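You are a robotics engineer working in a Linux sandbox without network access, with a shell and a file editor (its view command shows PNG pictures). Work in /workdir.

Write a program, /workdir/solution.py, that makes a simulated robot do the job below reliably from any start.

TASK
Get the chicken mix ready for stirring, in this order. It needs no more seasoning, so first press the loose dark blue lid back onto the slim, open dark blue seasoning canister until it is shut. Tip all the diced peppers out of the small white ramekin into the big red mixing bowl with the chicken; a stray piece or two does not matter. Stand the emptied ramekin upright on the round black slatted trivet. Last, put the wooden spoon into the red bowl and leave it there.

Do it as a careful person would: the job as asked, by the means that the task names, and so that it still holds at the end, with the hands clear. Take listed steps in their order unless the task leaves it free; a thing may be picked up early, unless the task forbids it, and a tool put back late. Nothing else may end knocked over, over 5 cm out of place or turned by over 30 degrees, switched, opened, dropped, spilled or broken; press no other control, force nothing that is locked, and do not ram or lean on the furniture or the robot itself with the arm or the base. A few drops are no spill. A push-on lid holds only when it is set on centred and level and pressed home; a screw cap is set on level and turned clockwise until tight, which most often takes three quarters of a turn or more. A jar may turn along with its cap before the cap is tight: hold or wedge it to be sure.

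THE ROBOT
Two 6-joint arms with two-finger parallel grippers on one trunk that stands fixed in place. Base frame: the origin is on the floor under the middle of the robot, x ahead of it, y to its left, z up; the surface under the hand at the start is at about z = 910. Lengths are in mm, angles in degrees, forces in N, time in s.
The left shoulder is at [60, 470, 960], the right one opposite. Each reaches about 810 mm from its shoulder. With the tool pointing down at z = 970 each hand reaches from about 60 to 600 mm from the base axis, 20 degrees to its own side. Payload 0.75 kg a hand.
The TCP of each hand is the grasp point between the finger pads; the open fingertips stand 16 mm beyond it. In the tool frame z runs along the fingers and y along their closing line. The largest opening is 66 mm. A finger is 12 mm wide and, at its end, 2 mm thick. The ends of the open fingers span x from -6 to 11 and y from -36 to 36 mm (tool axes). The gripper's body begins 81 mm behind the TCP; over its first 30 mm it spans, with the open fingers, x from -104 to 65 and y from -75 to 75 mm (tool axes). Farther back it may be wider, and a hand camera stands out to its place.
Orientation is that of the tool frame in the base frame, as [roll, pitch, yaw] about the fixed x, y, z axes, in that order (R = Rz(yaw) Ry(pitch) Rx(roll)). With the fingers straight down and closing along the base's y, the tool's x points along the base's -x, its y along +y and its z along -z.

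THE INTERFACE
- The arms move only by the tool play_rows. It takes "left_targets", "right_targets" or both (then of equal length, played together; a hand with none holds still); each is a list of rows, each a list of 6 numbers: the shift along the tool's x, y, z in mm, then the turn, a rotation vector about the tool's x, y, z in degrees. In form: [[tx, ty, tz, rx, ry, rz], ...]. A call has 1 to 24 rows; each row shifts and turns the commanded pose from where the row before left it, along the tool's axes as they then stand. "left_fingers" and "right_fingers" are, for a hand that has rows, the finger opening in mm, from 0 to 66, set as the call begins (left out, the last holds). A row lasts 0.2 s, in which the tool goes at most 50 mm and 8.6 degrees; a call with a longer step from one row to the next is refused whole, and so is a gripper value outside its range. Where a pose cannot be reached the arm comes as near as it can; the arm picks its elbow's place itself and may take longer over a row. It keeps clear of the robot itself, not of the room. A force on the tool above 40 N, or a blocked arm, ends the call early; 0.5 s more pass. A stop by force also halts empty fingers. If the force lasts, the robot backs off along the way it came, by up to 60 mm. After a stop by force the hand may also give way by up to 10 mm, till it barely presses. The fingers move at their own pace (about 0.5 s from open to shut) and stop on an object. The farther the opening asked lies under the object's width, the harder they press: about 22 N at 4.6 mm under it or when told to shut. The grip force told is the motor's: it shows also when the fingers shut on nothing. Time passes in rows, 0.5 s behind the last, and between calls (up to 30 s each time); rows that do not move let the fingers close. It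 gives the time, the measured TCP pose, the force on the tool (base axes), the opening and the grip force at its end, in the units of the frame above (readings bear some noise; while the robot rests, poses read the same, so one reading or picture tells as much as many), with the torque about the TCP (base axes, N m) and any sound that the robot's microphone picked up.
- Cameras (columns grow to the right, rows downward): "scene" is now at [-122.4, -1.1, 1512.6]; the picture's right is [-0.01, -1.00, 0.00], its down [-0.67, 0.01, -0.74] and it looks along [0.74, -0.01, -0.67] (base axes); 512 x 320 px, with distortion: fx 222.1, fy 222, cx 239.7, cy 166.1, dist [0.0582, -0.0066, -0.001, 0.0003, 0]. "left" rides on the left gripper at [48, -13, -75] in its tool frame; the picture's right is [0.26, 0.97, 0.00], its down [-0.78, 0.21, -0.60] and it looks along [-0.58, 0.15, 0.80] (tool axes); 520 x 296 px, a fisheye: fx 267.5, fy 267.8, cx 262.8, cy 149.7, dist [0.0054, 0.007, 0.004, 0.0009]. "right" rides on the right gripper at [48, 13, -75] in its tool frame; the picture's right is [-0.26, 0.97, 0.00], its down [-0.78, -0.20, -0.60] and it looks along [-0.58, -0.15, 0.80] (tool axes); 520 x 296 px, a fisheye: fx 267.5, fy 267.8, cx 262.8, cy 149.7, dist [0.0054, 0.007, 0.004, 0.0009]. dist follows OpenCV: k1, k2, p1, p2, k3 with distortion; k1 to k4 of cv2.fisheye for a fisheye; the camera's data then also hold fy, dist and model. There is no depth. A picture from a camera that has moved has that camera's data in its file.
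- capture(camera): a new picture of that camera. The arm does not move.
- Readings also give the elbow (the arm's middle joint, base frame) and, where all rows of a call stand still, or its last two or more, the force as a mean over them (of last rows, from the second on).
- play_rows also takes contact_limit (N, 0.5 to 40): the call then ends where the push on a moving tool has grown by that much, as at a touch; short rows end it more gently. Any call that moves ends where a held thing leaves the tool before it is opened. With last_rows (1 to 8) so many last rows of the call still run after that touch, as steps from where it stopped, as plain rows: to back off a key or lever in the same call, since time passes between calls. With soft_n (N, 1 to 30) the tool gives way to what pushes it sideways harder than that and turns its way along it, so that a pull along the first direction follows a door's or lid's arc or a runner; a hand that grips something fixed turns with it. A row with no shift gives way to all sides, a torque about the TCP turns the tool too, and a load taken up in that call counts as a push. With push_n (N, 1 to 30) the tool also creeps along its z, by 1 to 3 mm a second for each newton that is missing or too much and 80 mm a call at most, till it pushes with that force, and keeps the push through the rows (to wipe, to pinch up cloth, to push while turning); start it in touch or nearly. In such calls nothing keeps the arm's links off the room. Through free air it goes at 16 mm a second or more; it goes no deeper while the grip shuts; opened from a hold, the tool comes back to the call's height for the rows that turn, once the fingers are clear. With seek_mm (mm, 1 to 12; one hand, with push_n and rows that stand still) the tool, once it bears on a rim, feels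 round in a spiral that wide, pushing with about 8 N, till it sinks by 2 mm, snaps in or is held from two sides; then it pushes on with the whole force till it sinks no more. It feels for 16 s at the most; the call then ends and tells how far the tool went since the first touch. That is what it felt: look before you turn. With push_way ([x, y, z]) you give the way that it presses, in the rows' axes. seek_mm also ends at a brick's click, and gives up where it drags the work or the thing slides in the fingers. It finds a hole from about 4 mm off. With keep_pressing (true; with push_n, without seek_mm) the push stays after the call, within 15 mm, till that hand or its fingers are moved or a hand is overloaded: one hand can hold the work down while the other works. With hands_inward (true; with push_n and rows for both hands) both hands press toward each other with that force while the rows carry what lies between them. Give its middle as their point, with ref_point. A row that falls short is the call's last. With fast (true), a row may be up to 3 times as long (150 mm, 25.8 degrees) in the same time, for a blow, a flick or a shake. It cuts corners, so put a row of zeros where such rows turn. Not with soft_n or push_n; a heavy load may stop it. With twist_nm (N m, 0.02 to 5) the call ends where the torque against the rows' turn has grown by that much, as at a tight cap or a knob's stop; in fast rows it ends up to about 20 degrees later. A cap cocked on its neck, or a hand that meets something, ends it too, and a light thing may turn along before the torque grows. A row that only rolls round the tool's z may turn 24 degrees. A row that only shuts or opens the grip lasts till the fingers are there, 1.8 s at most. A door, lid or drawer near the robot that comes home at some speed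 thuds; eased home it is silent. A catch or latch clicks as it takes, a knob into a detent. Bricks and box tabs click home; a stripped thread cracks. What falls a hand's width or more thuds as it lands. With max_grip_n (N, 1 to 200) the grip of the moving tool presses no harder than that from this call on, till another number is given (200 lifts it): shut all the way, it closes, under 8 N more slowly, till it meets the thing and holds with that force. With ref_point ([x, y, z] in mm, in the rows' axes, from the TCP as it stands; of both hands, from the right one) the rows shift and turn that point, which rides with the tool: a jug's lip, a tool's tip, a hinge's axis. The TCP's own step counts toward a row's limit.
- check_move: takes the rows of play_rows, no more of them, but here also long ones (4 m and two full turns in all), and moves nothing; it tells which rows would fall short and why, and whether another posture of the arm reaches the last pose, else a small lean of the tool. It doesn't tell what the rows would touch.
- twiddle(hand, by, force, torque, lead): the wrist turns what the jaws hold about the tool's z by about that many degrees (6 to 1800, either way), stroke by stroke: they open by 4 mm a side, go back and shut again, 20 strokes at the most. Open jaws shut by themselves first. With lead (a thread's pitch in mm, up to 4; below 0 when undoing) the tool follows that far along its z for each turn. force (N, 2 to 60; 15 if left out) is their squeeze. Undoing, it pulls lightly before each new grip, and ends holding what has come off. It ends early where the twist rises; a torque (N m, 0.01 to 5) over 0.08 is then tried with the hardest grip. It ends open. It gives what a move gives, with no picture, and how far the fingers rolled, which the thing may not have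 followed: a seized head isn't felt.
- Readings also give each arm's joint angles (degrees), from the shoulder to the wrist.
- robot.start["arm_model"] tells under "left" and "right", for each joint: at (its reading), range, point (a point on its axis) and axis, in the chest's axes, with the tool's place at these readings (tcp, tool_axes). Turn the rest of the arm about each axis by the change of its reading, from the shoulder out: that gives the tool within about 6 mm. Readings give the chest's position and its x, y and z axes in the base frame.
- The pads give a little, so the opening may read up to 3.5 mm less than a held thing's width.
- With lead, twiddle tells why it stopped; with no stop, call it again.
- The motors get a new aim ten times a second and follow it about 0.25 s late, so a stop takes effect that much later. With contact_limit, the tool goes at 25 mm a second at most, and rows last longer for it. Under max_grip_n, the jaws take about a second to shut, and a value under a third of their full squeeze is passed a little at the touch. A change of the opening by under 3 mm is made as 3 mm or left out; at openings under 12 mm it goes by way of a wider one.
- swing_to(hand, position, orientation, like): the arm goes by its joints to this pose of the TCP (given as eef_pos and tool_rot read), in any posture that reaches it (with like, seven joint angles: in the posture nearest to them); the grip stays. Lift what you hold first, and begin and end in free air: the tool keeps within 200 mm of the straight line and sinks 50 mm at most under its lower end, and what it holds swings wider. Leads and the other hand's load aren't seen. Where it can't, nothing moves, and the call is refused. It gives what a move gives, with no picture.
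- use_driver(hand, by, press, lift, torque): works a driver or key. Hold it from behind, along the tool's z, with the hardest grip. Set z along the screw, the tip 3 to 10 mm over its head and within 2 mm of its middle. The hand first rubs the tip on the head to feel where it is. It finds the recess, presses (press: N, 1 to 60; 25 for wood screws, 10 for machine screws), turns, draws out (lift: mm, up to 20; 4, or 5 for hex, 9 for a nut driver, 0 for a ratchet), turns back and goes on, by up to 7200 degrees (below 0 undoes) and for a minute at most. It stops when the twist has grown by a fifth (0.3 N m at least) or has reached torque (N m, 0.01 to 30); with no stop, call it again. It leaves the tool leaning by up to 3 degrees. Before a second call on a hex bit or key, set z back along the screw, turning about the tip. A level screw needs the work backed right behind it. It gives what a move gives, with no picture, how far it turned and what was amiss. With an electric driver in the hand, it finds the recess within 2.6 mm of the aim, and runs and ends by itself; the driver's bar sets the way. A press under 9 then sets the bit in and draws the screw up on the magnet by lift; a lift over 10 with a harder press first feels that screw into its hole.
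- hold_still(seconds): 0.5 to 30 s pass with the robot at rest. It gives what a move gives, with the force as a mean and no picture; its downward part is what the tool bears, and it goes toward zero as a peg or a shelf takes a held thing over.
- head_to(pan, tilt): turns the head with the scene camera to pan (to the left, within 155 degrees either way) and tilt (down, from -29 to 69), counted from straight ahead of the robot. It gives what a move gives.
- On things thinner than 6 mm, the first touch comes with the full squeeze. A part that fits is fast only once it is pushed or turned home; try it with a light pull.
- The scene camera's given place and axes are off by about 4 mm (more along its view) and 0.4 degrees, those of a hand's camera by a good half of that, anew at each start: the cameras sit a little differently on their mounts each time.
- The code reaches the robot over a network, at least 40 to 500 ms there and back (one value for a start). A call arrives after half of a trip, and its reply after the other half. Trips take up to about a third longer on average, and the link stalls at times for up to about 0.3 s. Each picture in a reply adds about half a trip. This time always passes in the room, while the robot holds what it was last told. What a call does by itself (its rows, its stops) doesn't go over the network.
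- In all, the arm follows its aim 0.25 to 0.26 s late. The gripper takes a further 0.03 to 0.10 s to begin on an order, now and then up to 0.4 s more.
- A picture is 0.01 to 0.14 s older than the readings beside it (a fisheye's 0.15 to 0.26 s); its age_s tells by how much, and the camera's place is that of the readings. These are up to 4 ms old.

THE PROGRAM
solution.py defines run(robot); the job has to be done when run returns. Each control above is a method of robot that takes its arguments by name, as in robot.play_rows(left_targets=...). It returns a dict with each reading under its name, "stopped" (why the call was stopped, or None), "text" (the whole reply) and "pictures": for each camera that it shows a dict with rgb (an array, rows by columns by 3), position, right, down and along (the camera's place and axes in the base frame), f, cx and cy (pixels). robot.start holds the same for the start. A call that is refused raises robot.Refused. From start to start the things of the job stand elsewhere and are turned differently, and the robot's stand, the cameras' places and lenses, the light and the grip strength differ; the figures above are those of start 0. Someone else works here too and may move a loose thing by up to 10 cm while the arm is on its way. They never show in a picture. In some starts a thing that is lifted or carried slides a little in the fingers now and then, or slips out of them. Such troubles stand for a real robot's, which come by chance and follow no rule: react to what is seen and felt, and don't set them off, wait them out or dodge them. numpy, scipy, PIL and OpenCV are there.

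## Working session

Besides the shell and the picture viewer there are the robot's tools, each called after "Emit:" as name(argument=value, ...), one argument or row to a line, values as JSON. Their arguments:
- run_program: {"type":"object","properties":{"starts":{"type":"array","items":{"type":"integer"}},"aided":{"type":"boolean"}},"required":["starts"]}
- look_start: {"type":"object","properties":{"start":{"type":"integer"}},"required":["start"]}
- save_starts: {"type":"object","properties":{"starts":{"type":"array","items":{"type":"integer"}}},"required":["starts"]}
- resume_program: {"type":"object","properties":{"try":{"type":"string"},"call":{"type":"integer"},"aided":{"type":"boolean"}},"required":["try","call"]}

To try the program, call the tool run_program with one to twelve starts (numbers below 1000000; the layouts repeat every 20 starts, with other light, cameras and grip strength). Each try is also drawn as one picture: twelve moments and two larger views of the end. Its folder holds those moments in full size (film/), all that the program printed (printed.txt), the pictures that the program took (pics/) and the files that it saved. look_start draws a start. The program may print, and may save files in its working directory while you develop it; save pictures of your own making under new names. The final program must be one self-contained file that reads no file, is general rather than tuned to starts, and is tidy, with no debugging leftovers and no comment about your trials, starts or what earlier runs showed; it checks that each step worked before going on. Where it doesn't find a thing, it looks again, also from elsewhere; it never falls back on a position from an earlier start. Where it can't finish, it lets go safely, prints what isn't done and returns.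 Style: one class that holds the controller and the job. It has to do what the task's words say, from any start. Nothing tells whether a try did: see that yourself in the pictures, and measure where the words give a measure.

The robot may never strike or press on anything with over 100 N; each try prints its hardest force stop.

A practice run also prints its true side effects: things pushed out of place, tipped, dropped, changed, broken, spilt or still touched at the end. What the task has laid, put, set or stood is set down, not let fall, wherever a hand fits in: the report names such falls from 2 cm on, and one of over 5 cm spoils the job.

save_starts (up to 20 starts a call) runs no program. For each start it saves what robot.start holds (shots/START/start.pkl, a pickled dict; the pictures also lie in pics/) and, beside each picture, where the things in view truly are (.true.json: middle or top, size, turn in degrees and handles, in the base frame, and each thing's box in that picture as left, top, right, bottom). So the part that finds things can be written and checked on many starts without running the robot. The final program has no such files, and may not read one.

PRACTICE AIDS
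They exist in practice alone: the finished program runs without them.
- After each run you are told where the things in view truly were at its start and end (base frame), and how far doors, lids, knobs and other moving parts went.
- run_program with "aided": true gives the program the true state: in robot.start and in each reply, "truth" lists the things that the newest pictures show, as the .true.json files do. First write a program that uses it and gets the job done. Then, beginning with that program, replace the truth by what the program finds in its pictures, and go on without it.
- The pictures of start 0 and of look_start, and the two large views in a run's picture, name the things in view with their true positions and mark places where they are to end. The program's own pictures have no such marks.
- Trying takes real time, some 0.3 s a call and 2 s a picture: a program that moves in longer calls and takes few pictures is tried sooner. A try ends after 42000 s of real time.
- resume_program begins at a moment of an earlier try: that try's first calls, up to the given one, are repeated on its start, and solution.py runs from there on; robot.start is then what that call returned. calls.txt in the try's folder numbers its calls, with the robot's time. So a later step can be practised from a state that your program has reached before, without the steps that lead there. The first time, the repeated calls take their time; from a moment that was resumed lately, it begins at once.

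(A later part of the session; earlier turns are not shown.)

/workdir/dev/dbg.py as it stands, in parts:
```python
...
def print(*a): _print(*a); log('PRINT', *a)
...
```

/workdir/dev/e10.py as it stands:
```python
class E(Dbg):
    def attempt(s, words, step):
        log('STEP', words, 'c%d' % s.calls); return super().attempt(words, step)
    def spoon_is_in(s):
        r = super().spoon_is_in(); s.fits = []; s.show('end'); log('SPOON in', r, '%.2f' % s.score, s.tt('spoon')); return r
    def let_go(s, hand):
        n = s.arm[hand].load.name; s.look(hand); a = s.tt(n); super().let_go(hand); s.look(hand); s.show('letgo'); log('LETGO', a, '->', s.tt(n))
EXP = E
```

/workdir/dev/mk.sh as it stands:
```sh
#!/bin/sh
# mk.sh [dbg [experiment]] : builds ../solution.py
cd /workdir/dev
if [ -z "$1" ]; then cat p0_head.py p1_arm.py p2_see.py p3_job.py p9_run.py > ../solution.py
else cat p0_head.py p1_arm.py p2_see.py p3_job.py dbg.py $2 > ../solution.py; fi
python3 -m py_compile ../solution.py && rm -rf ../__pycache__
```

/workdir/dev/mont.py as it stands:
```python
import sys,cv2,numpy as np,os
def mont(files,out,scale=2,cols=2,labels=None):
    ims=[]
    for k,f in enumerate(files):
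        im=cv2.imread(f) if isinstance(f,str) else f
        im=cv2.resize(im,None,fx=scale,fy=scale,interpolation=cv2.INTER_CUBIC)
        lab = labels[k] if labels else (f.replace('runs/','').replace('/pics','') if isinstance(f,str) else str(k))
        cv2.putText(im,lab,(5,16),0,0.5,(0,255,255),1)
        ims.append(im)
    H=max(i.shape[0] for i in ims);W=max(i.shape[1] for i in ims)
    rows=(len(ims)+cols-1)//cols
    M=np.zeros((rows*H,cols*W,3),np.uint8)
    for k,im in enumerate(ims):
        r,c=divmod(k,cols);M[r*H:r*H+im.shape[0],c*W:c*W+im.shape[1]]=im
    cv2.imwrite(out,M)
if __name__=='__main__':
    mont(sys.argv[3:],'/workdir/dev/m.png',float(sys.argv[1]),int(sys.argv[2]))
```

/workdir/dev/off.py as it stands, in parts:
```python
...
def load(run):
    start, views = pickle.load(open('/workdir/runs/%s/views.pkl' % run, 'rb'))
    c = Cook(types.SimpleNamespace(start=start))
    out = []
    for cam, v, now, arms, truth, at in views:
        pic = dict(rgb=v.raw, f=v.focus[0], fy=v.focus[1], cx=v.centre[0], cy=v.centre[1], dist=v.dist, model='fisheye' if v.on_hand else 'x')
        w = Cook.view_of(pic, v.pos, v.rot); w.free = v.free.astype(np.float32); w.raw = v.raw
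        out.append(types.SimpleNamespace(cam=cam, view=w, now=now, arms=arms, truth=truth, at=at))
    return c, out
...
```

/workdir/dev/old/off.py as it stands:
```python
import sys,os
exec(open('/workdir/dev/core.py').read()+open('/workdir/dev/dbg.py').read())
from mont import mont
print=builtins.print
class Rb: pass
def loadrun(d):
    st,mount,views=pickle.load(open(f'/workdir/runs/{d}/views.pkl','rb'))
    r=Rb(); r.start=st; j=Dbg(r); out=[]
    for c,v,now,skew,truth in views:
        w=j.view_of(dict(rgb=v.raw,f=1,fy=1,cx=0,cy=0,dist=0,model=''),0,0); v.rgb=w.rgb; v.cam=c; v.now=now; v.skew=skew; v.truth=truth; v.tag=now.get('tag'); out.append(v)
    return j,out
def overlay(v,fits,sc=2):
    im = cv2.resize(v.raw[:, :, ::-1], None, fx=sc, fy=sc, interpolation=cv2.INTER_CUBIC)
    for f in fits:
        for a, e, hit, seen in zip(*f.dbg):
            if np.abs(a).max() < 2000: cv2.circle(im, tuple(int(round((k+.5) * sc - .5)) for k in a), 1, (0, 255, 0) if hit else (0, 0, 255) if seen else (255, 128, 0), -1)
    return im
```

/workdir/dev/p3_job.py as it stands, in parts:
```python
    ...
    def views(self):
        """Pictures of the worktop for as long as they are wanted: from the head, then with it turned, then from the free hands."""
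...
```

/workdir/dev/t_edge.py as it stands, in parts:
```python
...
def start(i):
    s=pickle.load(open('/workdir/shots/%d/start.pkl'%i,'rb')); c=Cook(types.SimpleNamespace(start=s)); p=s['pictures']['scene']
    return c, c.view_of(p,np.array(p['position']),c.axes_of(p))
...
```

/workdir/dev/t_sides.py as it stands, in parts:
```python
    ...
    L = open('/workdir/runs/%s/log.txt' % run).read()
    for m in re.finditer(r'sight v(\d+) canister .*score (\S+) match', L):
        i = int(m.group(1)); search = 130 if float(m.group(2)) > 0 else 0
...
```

View /workdir/dev/m.png

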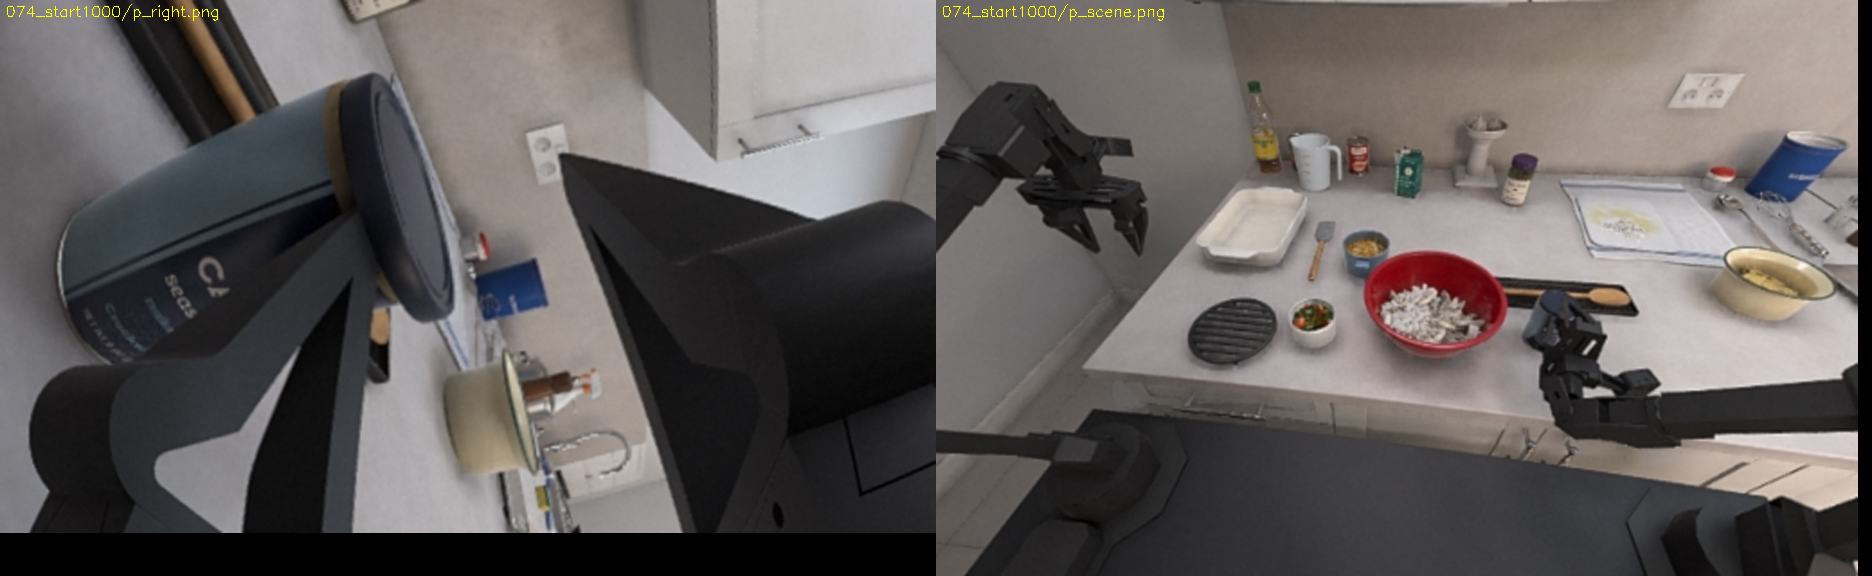

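Emit:
resume_program(
  try="073_start1000",
  call=53,
  aided=true,
)

```text
start 1000: the program ran to its end; ended at 62 s after 2 calls; force stops 0; side effects: seasoning can is still touched; seasoning can/cap is still touched; picture: runs/075_start1000/film.png
truly, at the start (base frame, mm): seasoning canister middle [400.0, -280.0, 965.0], turned -90.0 degrees; ramekin middle [360.0, 190.0, 939.0], turned -90.0 degrees; mixing bowl middle [400.0, -50.0, 966.0], turned -90.0 degrees; trivet middle [340.0, 360.0, 919.0], turned -90.0 degrees; wooden spoon middle [537.0, -345.0, 922.0], turned -89.0 degrees; canister lid middle [340.0, -380.0, 914.0], turned -90.0 degrees; spoon rest middle [537.0, -335.0, 917.0], turned -89.0 degrees; top worktop unit drawer middle [458.0, 370.0, 780.0], slid to 0.0 (shut 0.0, open 475.0)
truly, at the end (base frame, mm): seasoning canister middle [400.0, -280.0, 965.0], turned -90.0 degrees; ramekin middle [360.0, 190.0, 939.0], turned -90.0 degrees; mixing bowl middle [400.0, -50.0, 966.0], turned -90.0 degrees; trivet middle [340.0, 360.0, 919.0], turned -90.0 degrees; wooden spoon middle [537.0, -345.0, 922.0], turned -89.0 degrees; canister lid middle [395.0, -281.0, 1024.0], turned -91.0 degrees; spoon rest middle [537.0, -335.0, 917.0], turned -89.0 degrees; top worktop unit drawer middle [458.0, 370.0, 780.0], slid to 0.0 (shut 0.0, open 475.0)
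truly, parts that move: top worktop unit drawer slides from 0 (shut) to 475 (open) mm: 0 at the start, 0 to 0 on the way, 0 at the end; right pan cupboard door turns from 0 (shut) to 108 (open) degrees: 0 at the start, 0 to 0 on the way, 0 at the end; left pan cupboard door turns from 0 (shut) to 108 (open) degrees: 0 at the start, 0 to 0 on the way, 0 at the end
{'stopped': None, 't': 61.5, 'right_eef_pos': [352.3, -275.7, 1017.6], 'right_tool_rot': [89.6, -0.7, 79.8], 'right_ft_force': [0.8, 6.1, 6.5], 'right_torque': [-0.02, -0.53, -0.22], 'right_width': 6.1, 'right_finger_force': 33.4, 'right_joint angles': [67.4, 2.1, 0.0, 141.5, -100.3, 82.9, -125.1], 'right_elbow': [86.9, -405.1, 1258.1], "right joints allow a turn about the tool's z of": [300.0, -50.0]}
[('seasoning canister', [400.0, -280.0, 965.0], 0), ('canister lid', [395.0, -281.0, 1024.0], 1)]
[('seasoning canister', [400.0, -280.0, 965.0], 0), ('canister lid', [395.0, -281.0, 1024.0], 1)]
```

```bash
cd /workdir; cat dev/e8.py; cat dev/last.sh; ./dev/mk.sh dbg e10.py
```

```text
class E(Dbg):
    def run(s):
        s.shut_canister()
EXP = E
#!/bin/sh
# last.sh [pattern] : logs of the newest run_program call
cd /workdir; n=$(ls -dt runs/* | head -1 | sed 's/_start.*//')
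for r in $(ls -d ${n}_start* | sort -V); do echo "== $r"; grep -E "${1:-.}" $r/log.txt | cut -c1-${2:-230}; done
```

Emit:
run_program(
  starts=[1000,1001],
  aided=true,
)

```text
start 1000: the program ran to its end; ended at 233 s after 183 calls; force stops 0; side effects: none; picture: runs/076_start1000/film.png
truly, at the start (base frame, mm): seasoning canister middle [400.0, -280.0, 965.0], turned -90.0 degrees; ramekin middle [360.0, 190.0, 939.0], turned -90.0 degrees; mixing bowl middle [400.0, -50.0, 966.0], turned -90.0 degrees; trivet middle [340.0, 360.0, 919.0], turned -90.0 degrees; wooden spoon middle [537.0, -345.0, 922.0], turned -89.0 degrees; canister lid middle [340.0, -380.0, 914.0], turned -90.0 degrees; spoon rest middle [537.0, -335.0, 917.0], turned -89.0 degrees; top worktop unit drawer middle [458.0, 370.0, 780.0], slid to 0.0 (shut 0.0, open 475.0)
truly, at the end (base frame, mm): seasoning canister middle [400.0, -280.0, 965.0], turned -90.0 degrees; ramekin middle [332.0, 367.0, 957.0], turned -95.0 degrees; mixing bowl middle [400.0, -50.0, 966.0], turned -90.0 degrees; trivet middle [340.0, 360.0, 919.0], turned -90.0 degrees; wooden spoon middle [398.0, 32.0, 1011.0], turned -91.0 degrees; canister lid middle [400.0, -280.0, 1018.0], turned -90.0 degrees; spoon rest middle [538.0, -335.0, 917.0], turned -89.0 degrees; top worktop unit drawer middle [458.0, 370.0, 780.0], slid to 0.0 (shut 0.0, open 475.0)
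truly, parts that move: top worktop unit drawer slides from 0 (shut) to 475 (open) mm: 0 at the start, 0 to 0 on the way, 0 at the end; right pan cupboard door turns from 0 (shut) to 108 (open) degrees: 0 at the start, 0 to 0 on the way, 0 at the end; left pan cupboard door turns from 0 (shut) to 108 (open) degrees: 0 at the start, 0 to 0 on the way, 0 at the end; second worktop unit drawer slides from 0 (shut) to 475 (open) mm: 0 at the start, 0 to 0 on the way, 0 at the end
done

start 1001: the program ran to its end; ended at 358 s after 253 calls; force stops 0; side effects: none; picture: runs/076_start1001/film.png
truly, at the start (base frame, mm): seasoning canister middle [400.0, -280.0, 965.0], turned -90.0 degrees; ramekin middle [360.0, 190.0, 939.0], turned -90.0 degrees; mixing bowl middle [400.0, -50.0, 966.0], turned -90.0 degrees; trivet middle [340.0, 360.0, 919.0], turned -90.0 degrees; wooden spoon middle [537.0, -345.0, 922.0], turned -89.0 degrees; canister lid middle [340.0, -380.0, 914.0], turned -90.0 degrees; spoon rest middle [537.0, -335.0, 917.0], turned -89.0 degrees; top worktop unit drawer middle [458.0, 370.0, 780.0], slid to 0.0 (shut 0.0, open 475.0); chip bowl middle [580.0, -750.0, 953.0], turned -90.0 degrees
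truly, at the end (base frame, mm): seasoning canister middle [401.0, -280.0, 965.0], turned -90.0 degrees; ramekin middle [340.0, 361.0, 957.0], turned -106.0 degrees; mixing bowl middle [399.0, -50.0, 966.0], turned -91.0 degrees; trivet middle [340.0, 360.0, 919.0], turned -90.0 degrees; wooden spoon middle [389.0, 34.0, 1012.0], turned -90.0 degrees; canister lid middle [401.0, -280.0, 1018.0], turned 116.0 degrees; spoon rest middle [545.0, -334.0, 917.0], turned -89.0 degrees; top worktop unit drawer middle [458.0, 370.0, 780.0], slid to 0.0 (shut 0.0, open 475.0)
truly, parts that move: top worktop unit drawer slides from 0 (shut) to 475 (open) mm: 0 at the start, 0 to 0 on the way, 0 at the end; right pan cupboard door turns from 0 (shut) to 108 (open) degrees: 0 at the start, 0 to 0 on the way, 0 at the end; left pan cupboard door turns from 0 (shut) to 108 (open) degrees: 0 at the start, 0 to 0 on the way, 0 at the end; second worktop unit drawer slides from 0 (shut) to 475 (open) mm: 0 at the start, 0 to 0 on the way, 0 at the end
could not shut the canister: stopped in row 5 (right hand): the held thing left the tool; the commanded pose is now the measured one
could not tip the peppers into the bowl: stopped in row 6 (left hand): the held thing left the tool; the commanded pose is now the measured one
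done
```

```bash
cd /workdir; sed -n 1,45p runs/076_start1000/log.txt | cut -c1-260; echo; grep -n -E "LETGO|PRINT|STOP" runs/076_start1001/log.txt | cut -c1-220
```

```text
STEP shut the canister c0
survey c1 canister [ 407.6 -289.8] [ 7.6 -9.8] bowl [397.2 -52.7] [-2.8 -2.7]
 inside 123.3 true 120.0 [ 342.3 -388.6  910. ] score 0.92 match 1.00
 choose (1, array([-85.3, 158.6,   0. ]), np.float64(-37.70642804216195), 48) [ 62. -15. 134. -48.  78. 118.]
 travel      c4 t=5 pos [ 290.  -347.4  988.4] lead [ 0.2  0.5 -0.8] F [1.3 0.6 7.3] w 43.9 g 0.1 q [ 62 -16 134 -48  78 118]
 sight v2 lid [ 342.6 -386.5  909.1] err [ 2.6 -6.5 -1.4] off [-0.3 -0.5 -0.5 -2.1  1.6 -1.1] score 0.92 match 0.99/2
   move miss [1.7 1.6 7. ]
   move miss [ 1.8 -3.7  1.9]
   move miss [ 2.8 -3.9  1.7]
   move miss [ 1.8 -3.4  2.1]
   move miss [ 2.4 -4.1  1.7]
 travel      c17 t=22 pos [ 299.9 -469.1 1157.2] lead [2.5 7.2 6.2] F [ 1.5  1.4 -8.8] w 66.0 g 0.0 q [  0 -19  91   0 109   0]
survey c18 canister [ 407.5 -288.8] [ 7.5 -8.8] bowl [397.3 -52.8] [-2.7 -2.8]
 inside 32.2 true 31.0 [ 251.2 -229.2  910. ] score 0.88 match 1.00
 choose (1, array([-15.2,   0. ,   0. ]), np.float64(0.0), 24) [ 73. -17. 125. -25.  67.  82.]
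 travel      c21 t=26 pos [ 216.3 -229.2  993.1] lead [ -6.7   6.1 -10.8] F [1.  0.8 7.7] w 43.9 g 0.0 q [ 73 -18 125 -25  67  81]
 sight v5 lid [ 252.  -228.4  910.1] err [ 1.  -5.4 -0.4] off [-0.1 -0.4 -0.5 -1.8  2.  -0.9] score 1.00 match 1.00/1
   move miss [0.6 0.9 4. ]
 travel      c30 t=38 pos [ 298.7 -470.1 1156.1] lead [5.  7.  7.6] F [ 0.4  0.6 -8.4] w 66.0 g 0.1 q [  0 -19  91   0 109   0]
survey c31 canister [ 407.6 -289. ] [ 7.6 -9. ] bowl [397.2 -52.7] [-2.8 -2.7]
 inside 16.6 true 15.0 [ 235.6 -230.9  910. ] score 0.89 match 1.00
 choose  [ 110.   14.  128.  -56.   97. -122.]
 travel      c34 t=43 pos [ 143.6 -214.3  954. ] lead [ -2.1  -4.2 -12.9] F [-0.6  4.   6. ] w 66.0 g 0.1 q [ 110   14  128  -56   97 -122]
 sight v8 lid [ 236.6 -228.   910.5] err [ 1.6 -3.  -0. ] off [-0.4 -0.4 -0.5 -1.7  1.6 -1.1] score 0.58 match 1.00/1
 upside down False
 sight v9 lid [ 237.1 -226.2  912.9] err [ 2.1 -1.2  2.4] off [-0.6 -0.2 -0.7 -1.7  1.4 -1.2] score 0.61 match 1.00/1
 sight v10 lid [ 237.2 -226.2  912.8] err [ 2.2 -1.2  2.3] off [-0.6 -0.2 -0.7 -1.7  1.4 -1.2] score 0.00 match 1.00/1
 grip 0      c42 t=50 pos [ 198.4 -212.4  921.6] lead [-4.2 -5.5 -3.6] F [-2.9 10.7  0.5] w 7.8 g 33.0 q [ 100   18  131  -64   89 -118]
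 load v11 lid [-4.8 -0.8 41.1] tilt [ 2.2 -5.3] at [ 281.7 -225.8  967.2] w 6.1 g 32.9 match 0.86/10 | true lid [281.0, -223.0, 964.0] tilt 0 yaw -91.0 canister [400.0, -280.0, 965.0] tilt 0 yaw -90.0
 choose  [  93.   19.  132.  -78.   98. -118.]
 load v12 lid [-4.5  2.4 41. ] tilt [-2.3  4.5] at [ 374.8 -283.3 1088.2] w 6.1 g 32.8 match 1.00/2 | true lid [375.0, -277.0, 1079.0] tilt 5 yaw -89.0 canister [400.0, -280.0, 965.0] tilt 0 yaw -90.0
 sight v12 canister [ 406.4 -291.1  916.5] err [  6.4 -11.1   6.5] off [-0.5 -0.3 -0.3 -1.7  1.  -0.9] score 0.73 match 0.94/2
 load v13 lid [-4.6  2.4 41. ] tilt [0.3 0.5] at [ 394.3 -288.7 1055.5] w 6.1 g 32.4 match 0.98/1 | true lid [394.0, -283.0, 1048.0] tilt 1 yaw -89.0 canister [400.0, -280.0, 965.0] tilt 0 yaw -90.0
 sight v13 canister [ 404.9 -287.3  912.4] err [ 4.9 -7.3  2.4] off [-0.5 -0.3 -0.3 -1.7  1.  -0.9] score 0.00 match 0.71/2
 grip 46     c53 t=62 pos [ 353.4 -273.2 1025.6] lead [ -2.8  -0.8 -10.3] F [ 0.8 -1.4 -0.9] w 46.2 g 0.0 q [  67    2  141 -102   84 -126]
LETGO lid [392.0, -279.0, 1024.0] tilt 1 yaw -89.0 -> lid [393.0, -279.0, 1022.0] tilt 9 yaw -89.0
 choose 252.92100400067037 [ 18.  -8.  96.  18.  79. 123.]
 travel      c58 t=71 pos [ 387.2 -300.  1091. ] lead [-3.7  6.9  9.3] F [15.8  5.2  7.4] w 66.0 g 0.1 q [ 18  -7  95  18  80 124]
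LID down v16 c59 shift [ 8.4 -1.7] err [ 0.7 -7.  -4.6] match 0.85 score 0.97 lid-can -8,1,57 t9 high 353 can 401,-280
 choose  [  39.   -8.  100.  -12.   78. -128.]
 travel      c62 t=77 pos [ 358.8 -278.2 1061.5] lead [-5.2  7.   4.9] F [12.6  9.4  6.1] w 66.0 g 0.1 q [  39   -8  100  -12   78 -129]
LID nudge v17 err [-8.4 -5.3 -2.5] match 0.99
 choose 253.23307296053395 [ 18.  -8.  96.  18.  79. 123.]
 travel      c73 t=95 pos [ 383.7 -300.  1090.3] lead [-4.1  7.2  9.9] F [14.9  6.   8.3] w 65.6 g 0.1 q [ 18  -8  96  18  79 123]
LID down v18 c74 shift None err [ 0.9 -7.2  2. ] match 1.00 score 0.96 lid-can 0,0,55 t0 high 180 can 401,-280

25:   STOP 49 play_rows stopped in row 5 (right hand): the held thing left the tool; the commanded pose is now the
26:PRINT could not shut the canister: stopped in row 5 (right hand): the held thing left the tool; the commanded pose is now the measured one
29:LETGO lid [242.0, -199.0, 914.0] tilt 180 yaw -137.0 -> lid [242.0, -199.0, 914.0] tilt 180 yaw -137.0
52:LETGO lid [389.0, -279.0, 1024.0] tilt 0 yaw 118.0 -> lid [389.0, -279.0, 1022.0] tilt 10 yaw 118.0
83:   STOP 150 play_rows stopped in row 6 (left hand): the held thing left the tool; the commanded pose is now the 
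84:PRINT could not tip the peppers into the bowl: stopped in row 6 (left hand): the held thing left the tool; the commanded pose is now the measured one
87:LETGO ramekin [319.0, 170.0, 939.0] tilt 0 yaw -98.0 -> ramekin [319.0, 170.0, 939.0] tilt 0 yaw -98.0
120:LETGO ramekin [339.0, 360.0, 958.0] tilt 2 yaw -106.0 -> ramekin [340.0, 361.0, 957.0] tilt 0 yaw -106.0
143:LETGO spoon [389.0, 37.0, 1013.0] tilt 24 yaw -90.0 -> spoon [389.0, 34.0, 1013.0] tilt 23 yaw -90.0
148:PRINT done
```

```bash
cd /workdir; sed -n 1,215p dev/p2_see.py
```

```text
    # ---------------------------------------------------------------- pictures

    @staticmethod
    def axes_of(picture):
        return Rotation.from_matrix(np.array([picture[k] for k in ("right", "down", "along")]).T).as_matrix()

    @staticmethod
    def view_of(picture, pos, rot):
        """The picture with the worktop's grey made white, and its camera; 'free' marks what may be used."""
        rgb = picture["rgb"].astype(np.float32)
        light = rgb.mean(2)
        grey = np.ptp(rgb, axis=2) <= np.maximum(0.3 * light, 8)
        low, high = np.percentile(light[grey], [60, 92])
        white = np.median(rgb[grey & (light >= low) & (light <= high)], axis=0) + 1e-3
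        return SimpleNamespace(
            rgb=rgb / white, pos=pos, rot=rot, focus=np.array([picture["f"], picture["fy"]]),
            centre=np.array([picture["cx"], picture["cy"]]), dist=picture["dist"],
            on_hand=picture["model"] == "fisheye", free=np.ones(light.shape, np.float32), shades={})

    def camera_pose(self, hand):
        (pos, rot), (offset, axes) = self.pose(hand), self.arm[hand].camera
        return pos + rot @ offset, rot @ axes

    def look(self, camera):
        picture = self.call("capture", camera=camera)["pictures"][camera]
        if camera == "scene":
            return self.view_of(picture, np.array(picture["position"]), self.axes_of(picture))
        view, (pos, rot) = self.view_of(picture, *self.camera_pose(camera)), self.pose(camera)
        blade = [(9, -1, 17.5), (-2.5, -1, 17.5), (9, 3.5, 17.5), (-28, 5.5, -54), (20, 23, -36), (22, 3, -36), (-15, 26, -60)]
        knuckle = [(20, 4, -32), (20, 30, -32), (30, 5, -44), (30, 30, -44), (30, 5, -60), (30, 32, -60), (-28, 5.5, -60), (-20, 40, -70)]
        for side, corners in product((-1, 1), (blade, knuckle)):
            corners = (corners + self.now[camera + "_width"] / 2 * Y) * (1, side, 1)
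            self.hide(view, pos + corners @ rot.T)
        return view

    def hide(self, view, corners):
        """Leaves out the part of a view that a convex body covers."""
        points = np.concatenate([(corners[:, None] * t + corners * (1 - t)).reshape(-1, 3) for t in (0.25, 0.5)])
        hull = cv2.convexHull(self.project(view, points).round().astype(np.int32))
        cv2.fillConvexPoly(view.free, hull, 0.0)
        cv2.polylines(view.free, [hull], True, 0.0, 4)

    @staticmethod
    def project(view, points):
        x, y, z = np.moveaxis((points - view.pos) @ view.rot, -1, 0)
        if view.on_hand:
            r = np.hypot(x, y) + 1e-9
            angle = np.arctan2(r, z)
            gain = angle * np.polyval([*view.dist[::-1], 1.0], np.minimum(angle, 1.3) ** 2) / r
            x, y = x * gain, y * gain
        else:
            k1, k2, p1, p2, k3 = view.dist
            x, y = np.array([x, y]) / np.maximum(z, 1e-6)
            r2 = np.minimum(x * x + y * y, 3.0)
            gain = np.polyval([k3, k2, k1, 1.0], r2) + np.clip(2 * p1 * y + 2 * p2 * x, -0.1, 0.1)
            x, y = x * gain + p2 * r2, y * gain + p1 * r2
        return np.stack([x, y], -1) * view.focus + view.centre

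    @staticmethod
    def sample(image, pixels, outside="nearest"):
        return map_coordinates(image, [pixels[..., 1], pixels[..., 0]], order=1, mode=outside)

    @staticmethod
    def shade(view, name):
        """How much each pixel is of a colour, from 0 to 1; 'darkness', 'warmth' and 'coolness' are for finding edges."""
        if not view.shades:
            r, g, b = np.moveaxis(cv2.GaussianBlur(view.rgb, (0, 0), 0.6), 2, 0)
            light = (r + g + b) / 3
            view.shades = {"darkness": -light, "warmth": r + g - 2 * b, "coolness": 2 * b - r - g}
            r, g, b = np.array([r, g, b]) / (light + 0.04)
            view.shades.update(
                red=ramp(r - g, 0.3, 0.7) * ramp(g - b, 0.3, 0.1),
                blue=ramp(b - r, 0.08, 0.22) * ramp(light, 0.95, 0.7),
                wood=ramp(r - b, 0.15, 0.36) * ramp(r - g, 0.0, 0.09) * ramp(g - b, 0.04, 0.14),
                green=ramp(g - np.maximum(r, b), -0.04, 0.12) * ramp(g - b, 0.2, 0.4),
                greenish=ramp(g - b, 0.2, 0.5),
                pepper=ramp(np.maximum(r, g) - b, 0.2, 0.5),
                pale=ramp(light, 0.6, 0.85) * ramp(np.ptp([r, g, b], axis=0), 0.2, 0.1),
                dark=ramp(light, 0.72, 0.5) * ramp(np.ptp([r, g, b], axis=0), 0.4, 0.25))
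        return view.shades[name]

    def likeness(self, view, looks, places, yaws):
        """How well each of the places, turned by its yaw from the way to the camera, has the colours of a thing."""
        score = 1.0
        yaws = np.radians(heading_of((view.pos - places).T) + yaws)[:, None]
        cos, sin = np.cos(yaws), np.sin(yaws)
        for words, points in looks:
            x, y, z = points.T
            pixels = self.project(view, places[:, None] + np.stack([cos * x - sin * y, sin * x + cos * y, z + 0 * cos], -1))
            seen = self.sample(view.free, pixels, "constant")
            shade = self.sample(self.shade(view, words.split()[-1]), pixels)
            hidden = np.maximum(0.4 * len(points) - seen.sum(1), 0.0)
            share = (shade * seen).sum(1) / (seen.sum(1) + hidden)
            if words.startswith("not"):
                share = 1 - share
            elif words.startswith("some"):
                share = np.minimum(0.2 + 3 * share + hidden / (0.4 * len(points)), 1.0)
            score = score * share
        return score

    def spot(self, view, name, near, reach):
        """The place within reach of 'near' that looks most like the thing, or None."""
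        least, looks = LOOKS[name]
        steps = np.arange(-reach, reach + 1, 7.0)
        places = near + np.array([*product(steps, steps, (0,))])
        pixels = self.project(view, places + looks[0][1][0, 2] * Z)
        places = places[(np.abs(pixels - view.centre) < 1.2 * view.centre).all(1) & (places[:, 0] > 150)]
        if not len(places):
            return None
        places = places[np.argsort(-self.likeness(view, looks[:2], places, 0.0))[:200]]
        turns = np.arange(0, 360, 3.0) if "spoon" in name else np.zeros(1)
        places, yaws = np.repeat(places, len(turns), 0), np.tile(turns, len(places))
        # A hand's camera is not quite where it is read, so for it the distance is searched as well.
        five = range(-2, 3)
        around = np.array([*product(five, five, five if view.on_hand else (0,), five if "spoon" in name else (0,))])
        for step in (3.0, 1.5, 0.75):
            best = self.likeness(view, looks, places, yaws).argmax()
            places = places[best] + step * (around[:, :3] * (1, 1, 0) + around[:, 2:3] * 0.015 * (places[best] - view.pos))
            yaws = yaws[best] + 0.4 * step * around[:, 3]
        scores = self.likeness(view, looks, places, yaws)
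        top = scores >= 0.98 * scores.max()
        pos = places[top].mean(0)
        found = SimpleNamespace(pos=pos, rot=turn(Z, heading_of(view.pos - pos) + yaws[top].mean()), score=scores.max())
        return found if found.score > least * (0.6 if view.on_hand else 1.0) else None

    def fit(self, view, outline, pos, rot, spread, reaches=(10, 5, 3, 2)):
        """Shifts and turns an outline onto the edges in a view.

        outline(eye) gives (shade, points, tangents) for each edge, across which that shade falls off.
        'spread' tells how far the pose may be off; 'reaches' are the pixels searched in each round."""
        x, spread = np.zeros(6), np.array(spread, float)

        def place(x, points):
            return self.project(view, pos + x[:3] + points @ (turn(x[3:]) @ rot).T)

        for reach in reaches:
            steps = np.arange(-reach - 1, reach + 1.01, 0.25)
            parts = []
            for shade, points, tangents in outline((turn(x[3:]) @ rot).T @ (view.pos - pos - x[:3])):
                at = place(x, points)
                out = unit(place(x, points + 0.3 * tangents) - at) @ [[0, 1], [-1, 0]]
                lines = at[:, None] + out[:, None] * steps[:, None]
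                fall = -4 * gaussian_filter1d(self.sample(self.shade(view, shade), lines), 2.0, order=1, mode="nearest")
                fall *= self.sample(view.free, lines, "constant") > 0.9
                best = (fall * np.exp(-0.5 * (steps / reach) ** 2)).argmax(1)
                for _ in range(3):
                    best = np.clip(best, 1, len(steps) - 2)
                    before, peak, after = (fall[np.arange(len(best)), best + k] for k in (-1, 0, 1))
                    shift = steps[best] + 0.25 * np.clip((after - before) / (2 * (2 * peak - before - after) + 1e-9), -1, 1)
                    best = best + (after > peak) - (before > peak)
                seen = self.sample(view.free, at, "constant") > 0.9
                strong = seen & (peak > 0.015) & (before > 0) & (after > 0)
                parts.append((points, at + out * shift[:, None], out, strong * np.minimum(peak / 0.05, 1.0), seen))
            points, edges, normals, weights, seen = (np.concatenate(part) for part in zip(*parts))
            scale = 0.2 * reach
            for _ in range(6):
                at = place(x, points)
                miss = ((edges - at) * normals).sum(1)
                slopes = np.stack([((place(x + 0.01 * d, points) - at) * normals).sum(1) / 0.01 for d in np.eye(6)], 1)
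                trust = weights / (1 + (miss / scale) ** 2) ** 2 / (1.5 * scale) ** 2
                x += np.linalg.solve(slopes.T @ (slopes * trust[:, None]) + np.diag(spread ** -2),
                                     slopes.T @ (trust * miss) - x / spread ** 2)
        hits = (np.abs(miss) < 0.8) & (weights > 0)
        return SimpleNamespace(pos=pos + x[:3], rot=turn(x[3:]) @ rot, match=hits.sum() / max(seen.sum(), 0.3 * len(seen)))

    @staticmethod
    def arc(shade, radius, height, degrees):
        return shade, circle(radius, height, degrees), circle(1.0, 0.0, degrees + 90)

    @staticmethod
    def line(shade, a, b, count, trim):
        return shade, a + np.outer(np.linspace(trim, 1 - trim, count), b - a), np.tile(unit(b - a), (count, 1))

    def outline(self, name, eye):
        """The edges that a thing shows to an eye, about the middle of its rim (of the spoon: of its head)."""
        around = np.arange(-180, 180, 3.0)
        if name == "spoon":
            side = unit(np.cross(eye, X))
            neck, end = -50 * X, -248 * X
            oval = np.array([41.0, 24.5, 1.0])
            head = around[np.abs(around) < 160]
            return [("warmth", circle(1, 6, head) * oval, unit(circle(1, 0, head + 90) * oval)),
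                    self.line("warmth", neck + 5.3 * side, end + 6.4 * side, 50, 0.01),
                    self.line("warmth", end - 6.4 * side, neck - 5.3 * side, 50, 0.01)]
        if name == "ramekin":
            return [self.arc("darkness", 44.2, 0.0, around)]
        radius = SIZE[name][0]
        facing = np.degrees(np.arccos(min(radius / np.hypot(eye[0], eye[1]), 1.0)))
        near = heading_of(eye) + around[np.abs(around) < facing - 10]
        far = heading_of(eye) + around[np.abs(around) >= facing]
        if name == "canister":
            return [self.arc("warmth", radius, -4.3, near[::2]), self.arc("warmth", radius - 0.2, 0.0, far),
                    self.arc("darkness", radius - 1.8, -0.5, around)]
        # The lid's upper edge is rounded, and a held lid is seen nearly edge on or from beneath.
        _, points, tangents = self.arc("darkness", radius - 1.5, -1.5, far if eye[2] > 0 else near)
        tangents = tangents if eye[2] > 0 else -tangents
        _, lower, along = self.arc("darkness", radius, -7.0, near if eye[2] > -7 else far)
        left, right = circle(radius, 0.0, heading_of(eye) + np.array([-facing, facing]))
        sides = [self.line("darkness", right - 7 * Z, right - Z, 5, 0.2), self.line("darkness", left - Z, left - 7 * Z, 5, 0.2)]
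        return [("darkness", points + 1.5 * unit(np.cross(points - eye, tangents)), tangents),
                ("darkness", lower, along if eye[2] > -7 else -along)] + sides * int(facing > 50)

    def find_camera(self, hand, picture):
        """Where a hand's camera really sits on the tool, from the fingers in its picture."""
        pos, rot = self.reading(hand)
        view = self.view_of(picture, rot.T @ (picture["position"] - pos), rot.T @ self.axes_of(picture))
        finger = [(14.72, 15.56, -15), (8.18, 2.52, 16.74), (8.18, 0, 16.74), (-1.38, -0.06, 16.59), (-18.08, 4.5, -30)]
        edges = []
        for side in (-1, 1):
            corners = (finger + self.now[hand + "_width"] / 2 * Y) * (1, side, 1)
            for a, b, count, trim in ((0, 1, 16, 0.1), (2, 3, 8, 0.2), (3, 4, 16, 0.08)):
                edges.append(self.line("darkness", *corners[[a, b][::side]], count, trim))
        tool = self.fit(view, lambda eye: edges, np.zeros(3), np.eye(3), [2.5, 2.5, 3, 0.2, 0.2, 0.2], (16, 10, 5, 3, 2))
        return tool.rot.T @ (view.pos - tool.pos), tool.rot.T @ view.rot
```

```bash
cd /workdir; python3 - <<'EOF'
import re, glob, numpy as np
rows=[]
for f in sorted(glob.glob('runs/0[4-7]*/log.txt')):
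    L=open(f).read().split('\n')
    for i,l in enumerate(L):
        if l.startswith(' grip 46') and ' sight' in L[i-1] and 'canister' in L[i-1]:
            s=L[i-1]; ld=L[i-2]
            try:
                err=np.array(re.search(r'err \[(.*?)\]',s).group(1).split(),float)
                m=re.search(r'match ([\d.]+)',s).group(1)
                lp=np.array(re.search(r'lid \[(.*?)\]',ld).group(1).split(),float)
                at=np.array(re.search(r' at \[(.*?)\]',ld).group(1).split(),float)
                tr=np.array(re.search(r'true lid \[(.*?)\]',ld).group(1).split(','),float)+(0,0,3.5)
                nxt=next((re.search(r'lid-can (\S+ t\d+)',x).group(1) for x in L[i:] if x.startswith('LID down')),'')
                F=re.search(r'F \[(.*?)\] w (\S+)',l)
                print(f[5:-8].ljust(14),'rel',np.round(err-(at-tr),1),m,'load',lp,nxt,'F',F.group(1),F.group(2))
                rows.append(err-(at-tr))
            except Exception as e: pass
rows=np.array(rows); print(len(rows),rows.mean(0),rows.std(0))
EOF
```

```text
056_start10    rel [-0.8  0.7 -0.5] 0.85 load [-4.   2.2 42.6] -12,2,57 t9 F 0.9 2.1 6.8 46.0
056_start11    rel [1.  0.3 2. ] 0.70 load [-4.6 -0.1 39.9] -14,3,56 t10 F 1.9 0.  5.2 45.8
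056_start12    rel [-1.4 -0.2  0.5] 0.88 load [-4.5  1.9 41.9] -13,2,57 t10 F  0.3 -0.3  5.3 46.0
056_start13    rel [-1.5  1.  -0.6] 0.71 load [-4.6  2.3 43.4] -12,2,57 t10 F  1.6  3.  -7.3 45.9
056_start14    rel [ 1.6 -0.1 -0.1] 0.73 load [-4.   2.8 41.5] -11,1,57 t10 F 2.  0.4 5.  46.3
056_start17    rel [ 3.1  0.8 -2.3] 0.82 load [-5.5  2.4 42.4] -9,2,57 t9 F -1.8 -4.8  5.3 46.3
056_start18    rel [ 0.9  0.3 -0.4] 0.81 load [-4.6  1.4 42.2] -11,3,57 t10 F  0.1 -0.2  3.2 45.7
056_start19    rel [-0.7  0.1  1.2] 0.87 load [-4.1 -0.  41.6] -14,0,57 t10 F 0.2 0.2 0.2 45.6
056_start20    rel [-0.7 -0.3  2.6] 0.80 load [-2.9  0.1 40.9] -14,3,56 t10 F 1.2 0.5 0.5 45.8
056_start22    rel [-0.6  0.1  2.4] 0.90 load [-4.6  0.3 41.4] -13,-1,57 t10 F  0.8 -0.5  1.4 46.1
056_start27    rel [-5.1  2.   2. ] 0.83 load [-4.7  2.6 42.2] -16,3,56 t11 F 1.4 2.7 5.3 46.0
059_start14    rel [-0.2 -0.5 -4.6] 0.82 load [-5.4  1.9 40. ] -14,2,57 t11 F -0.4  2.2 -1.9 45.9
060_start10    rel [ 2.1 -1.  -0.9] 0.93 load [-4.5  2.9 41.9] -10,1,57 t9 F 2.8 0.5 6.4 46.4
060_start12    rel [ 1.3 -0.9  0.4] 0.74 load [-3.5 -1.  41.2] -11,1,57 t10 F 1.6 3.9 4.  46.0
060_start15    rel [-5.2  1.   2.9] 0.90 load [-5.   0.  43.3] -15,0,56 t10 F -0.2 -2.1 -6.5 45.9
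060_start17    rel [ 1.4 -0.6 -1.8] 0.82 load [-5.5  2.4 43.4] -9,1,57 t9 F -2.9 -3.3  0.9 46.0
060_start18    rel [ 0.3 -0.2  0.2] 0.85 load [-6.   1.4 41.8] -12,2,57 t10 F  1.7 -2.3 -0.5 45.7
060_start20    rel [-0.1  0.5  2.7] 0.90 load [-3.9  0.6 39.2] -15,2,56 t11 F -0.3 -2.9  1.2 46.2
060_start22    rel [ 0.5 -0.1  1.7] 0.87 load [-4.6  0.3 41.5] -11,-2,57 t9 F  0.4  1.1 -2.4 46.1
060_start26    rel [ 3.4  0.5 -2.9] 0.72 load [-3.6 -0.7 42.7] -9,2,57 t9 F  0.2 -0.5 -1.1 45.9
061_start20    rel [-23.7  -2.4  -0.1] 0.57 load [-5.   6.7 41.2] -70,-52,-51 t180 F -0.4 -0.8 -6.4 45.8
061_start20    rel [-5.1 -0.9  0.6] 0.49 load [-6.9  4.1 42.8] -15,0,57 t11 F  0.6 -0.1 -0.8 45.8
062_start62    rel [-1.1  0.3 -0.8] 0.76 load [-5.3  2.1 41.7] -13,0,57 t10 F  0.1 -1.9 -1.7 46.0
064_start65    rel [ 1.4  0.2 -3.4] 0.88 load [-4.7  1.9 43.1] -10,-1,57 t9 F  3.6  8.2 -3.5 46.1
064_start74    rel [-1.3  0.   0.7] 0.73 load [-3.9  2.7 40.9] -14,3,57 t10 F 0.2 0.6 5.6 46.2
064_start75    rel [ 2.6  0.4 -1.4] 0.83 load [-4.9  2.4 41.3] -10,2,57 t9 F 0.8 3.8 0.7 46.2
064_start76    rel [ 1.1  0.3 -0.2] 0.84 load [-3.6  2.8 38.1] -15,0,57 t11 F -4.9 -6.6  5.5 46.1
064_start77    rel [-2.2  1.5 -0. ] 0.88 load [-5.5 -3.8 40.2] -16,2,56 t11 F -0.1 -0.5  6.7 45.8
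064_start79    rel [ 0.9 -0.6  1.4] 0.79 load [-4.2  0.3 39.4] -14,-1,57 t10 F -0.1  0.5 -0.3 46.2
065_start63    rel [-1.8  1.1 -3.4] 0.90 load [-4.1  2.5 42.2] -13,5,57 t10 F 0.8 1.1 2.9 46.2
065_start64    rel [-0.3  0.5  2.2] 0.89 load [-4.4  0.8 41.6] -13,0,57 t10 F 1.8 0.2 5.  46.1
065_start66    rel [-2.2  0.5 -0.4] 0.85 load [-5.   1.2 42.5] -13,2,57 t10 F 2.  4.5 0.4 46.0
065_start69    rel [-5.2 -0.2  0.8] 0.62 load [-4.6  2.3 42.1] -17,-1,56 t11 F  0.6  6.2 -0.2 46.0
066_start66    rel [-1.1  0.9  2.3] 0.89 load [-5.4  0.2 43.3] -12,0,57 t10 F 0.7 2.7 3.5 46.0
066_start67    rel [-1.   0.3  0.2] 0.82 load [-3.9  1.8 42.7] -12,3,57 t10 F  2.1 11.6 -5.6 45.9
066_start68    rel [-4.2  1.1 -0. ] 0.93 load [-5.   0.7 41.3] -17,3,56 t12 F  0.4 -0.7 -1.2 46.2
066_start70    rel [-3.2  0.8  2. ] 0.89 load [-4.3 -2.  42.3] -14,0,57 t10 F 0.4 3.  1.  45.8
066_start95    rel [-0.7  0.1  0.4] 0.76 load [-4.5 -0.4 40.5] -14,-1,57 t10 F  6.4  7.3 -4.  45.6
067_start71    rel [ 4.6 -1.4 -2.3] 0.69 load [-4.4  2.3 41.5] -9,1,57 t9 F -0.2  5.1 -5.9 46.2
067_start95    rel [-0.7 -0.4  0.6] 0.69 load [-5.2  1.8 41.1] -15,-1,57 t11 F  1.2 -0.3  6.2 45.9
076_start1000  rel [ 4.6 -1.6 -1.6] 0.71 load [-4.6  2.4 41. ] -8,1,57 t9 F  0.8 -1.4 -0.9 46.2
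41 [-0.95853659  0.09512195  0.05121951] [4.33460132 0.83839313 1.79771155]
```

```bash
cd /workdir; python3 dev/mont.py 0.9 2 runs/076_start1000/d12_canister.jpg runs/076_start1000/d13_canister.jpg
```

```text
(no output)
```

View /workdir/dev/m.png

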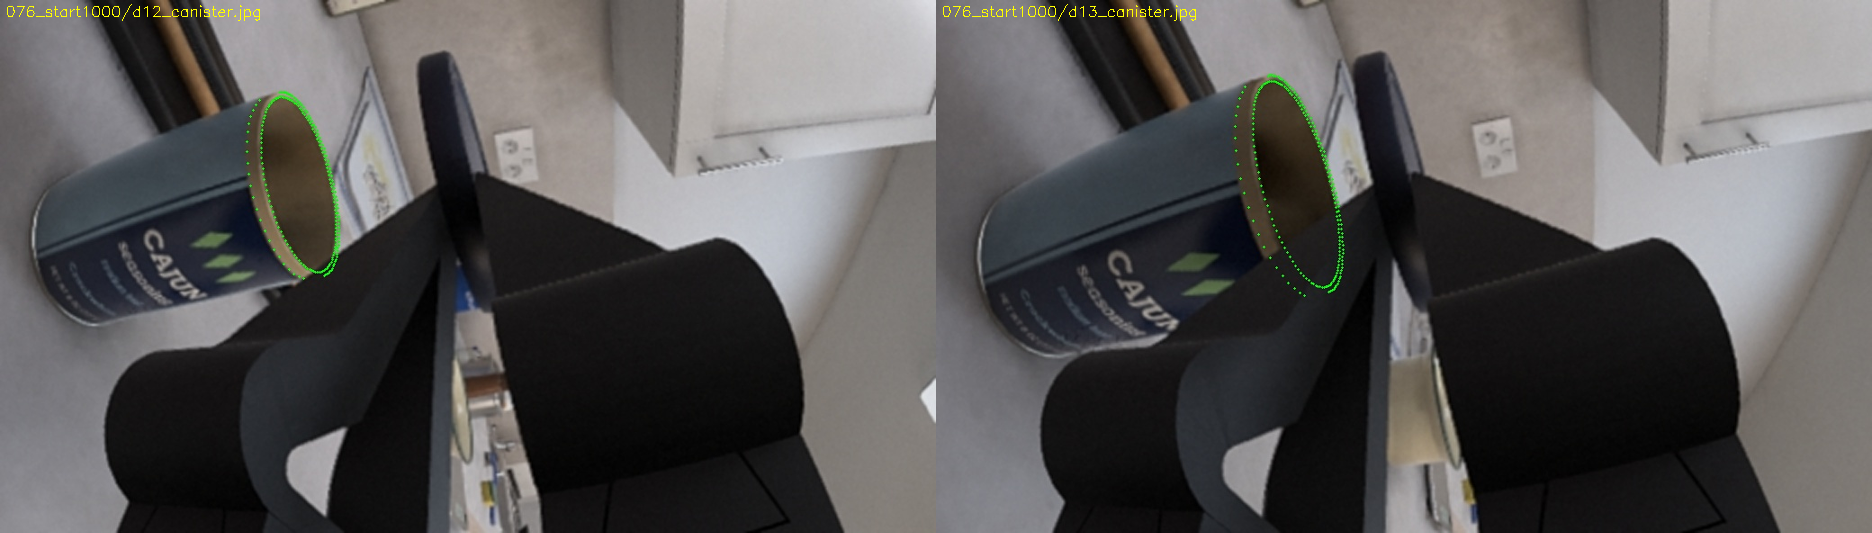

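```bash
cd /workdir/dev; cat off.py; cat > t_can.py <<'EOF'
exec(open('off.py').read())
import glob, os
items=[]
for f in sorted(glob.glob('/workdir/runs/0[5-7]*/views.pkl')):
    run=f.split('/')[-2]
    if run<'056': continue
    import re
    L=open(f.replace('views.pkl','log.txt')).read()
    ids=[int(x) for x in re.findall(r' sight v(\d+) canister',L)]
    if not ids: continue
    try: start,V=pickle.load(open(f,'rb'))
    except Exception as e: print(run,e); continue
    items.append((run,{k:start[k] for k in start},[(i,V[i]) for i in ids]))
pickle.dump(items,open('/workdir/dev/can_items.pkl','wb')); print(len(items))
EOF
python3 t_can.py; ls -la can_items.pkl
```

```text
# offline helpers: load a run's views with the current code
import pickle, sys, types, numpy as np
src = ''.join(open('/workdir/dev/' + f).read() for f in ('p0_head.py', 'p1_arm.py', 'p2_see.py', 'p3_job.py'))
exec(src)
np.set_printoptions(precision=1, suppress=True, linewidth=220)
def rv(R): return Rotation.from_matrix(R).as_rotvec(degrees=True)
def load(run):
    start, views = pickle.load(open('/workdir/runs/%s/views.pkl' % run, 'rb'))
    c = Cook(types.SimpleNamespace(start=start))
    out = []
    for cam, v, now, arms, truth, at in views:
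        pic = dict(rgb=v.raw, f=v.focus[0], fy=v.focus[1], cx=v.centre[0], cy=v.centre[1], dist=v.dist, model='fisheye' if v.on_hand else 'x')
        w = Cook.view_of(pic, v.pos, v.rot); w.free = v.free.astype(np.float32); w.raw = v.raw
        out.append(types.SimpleNamespace(cam=cam, view=w, now=now, arms=arms, truth=truth, at=at))
    return c, out
def enter(c, s):
    c.now.update(s.now); c.at = dict(s.at)
    for h, (sk, l) in s.arms.items():
        c.arm[h].offsets = sk; c.arm[h].load = l and types.SimpleNamespace(**l)
38
-rw-r--r-- 1 agent agent 109746118 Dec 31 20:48 can_items.pkl
```

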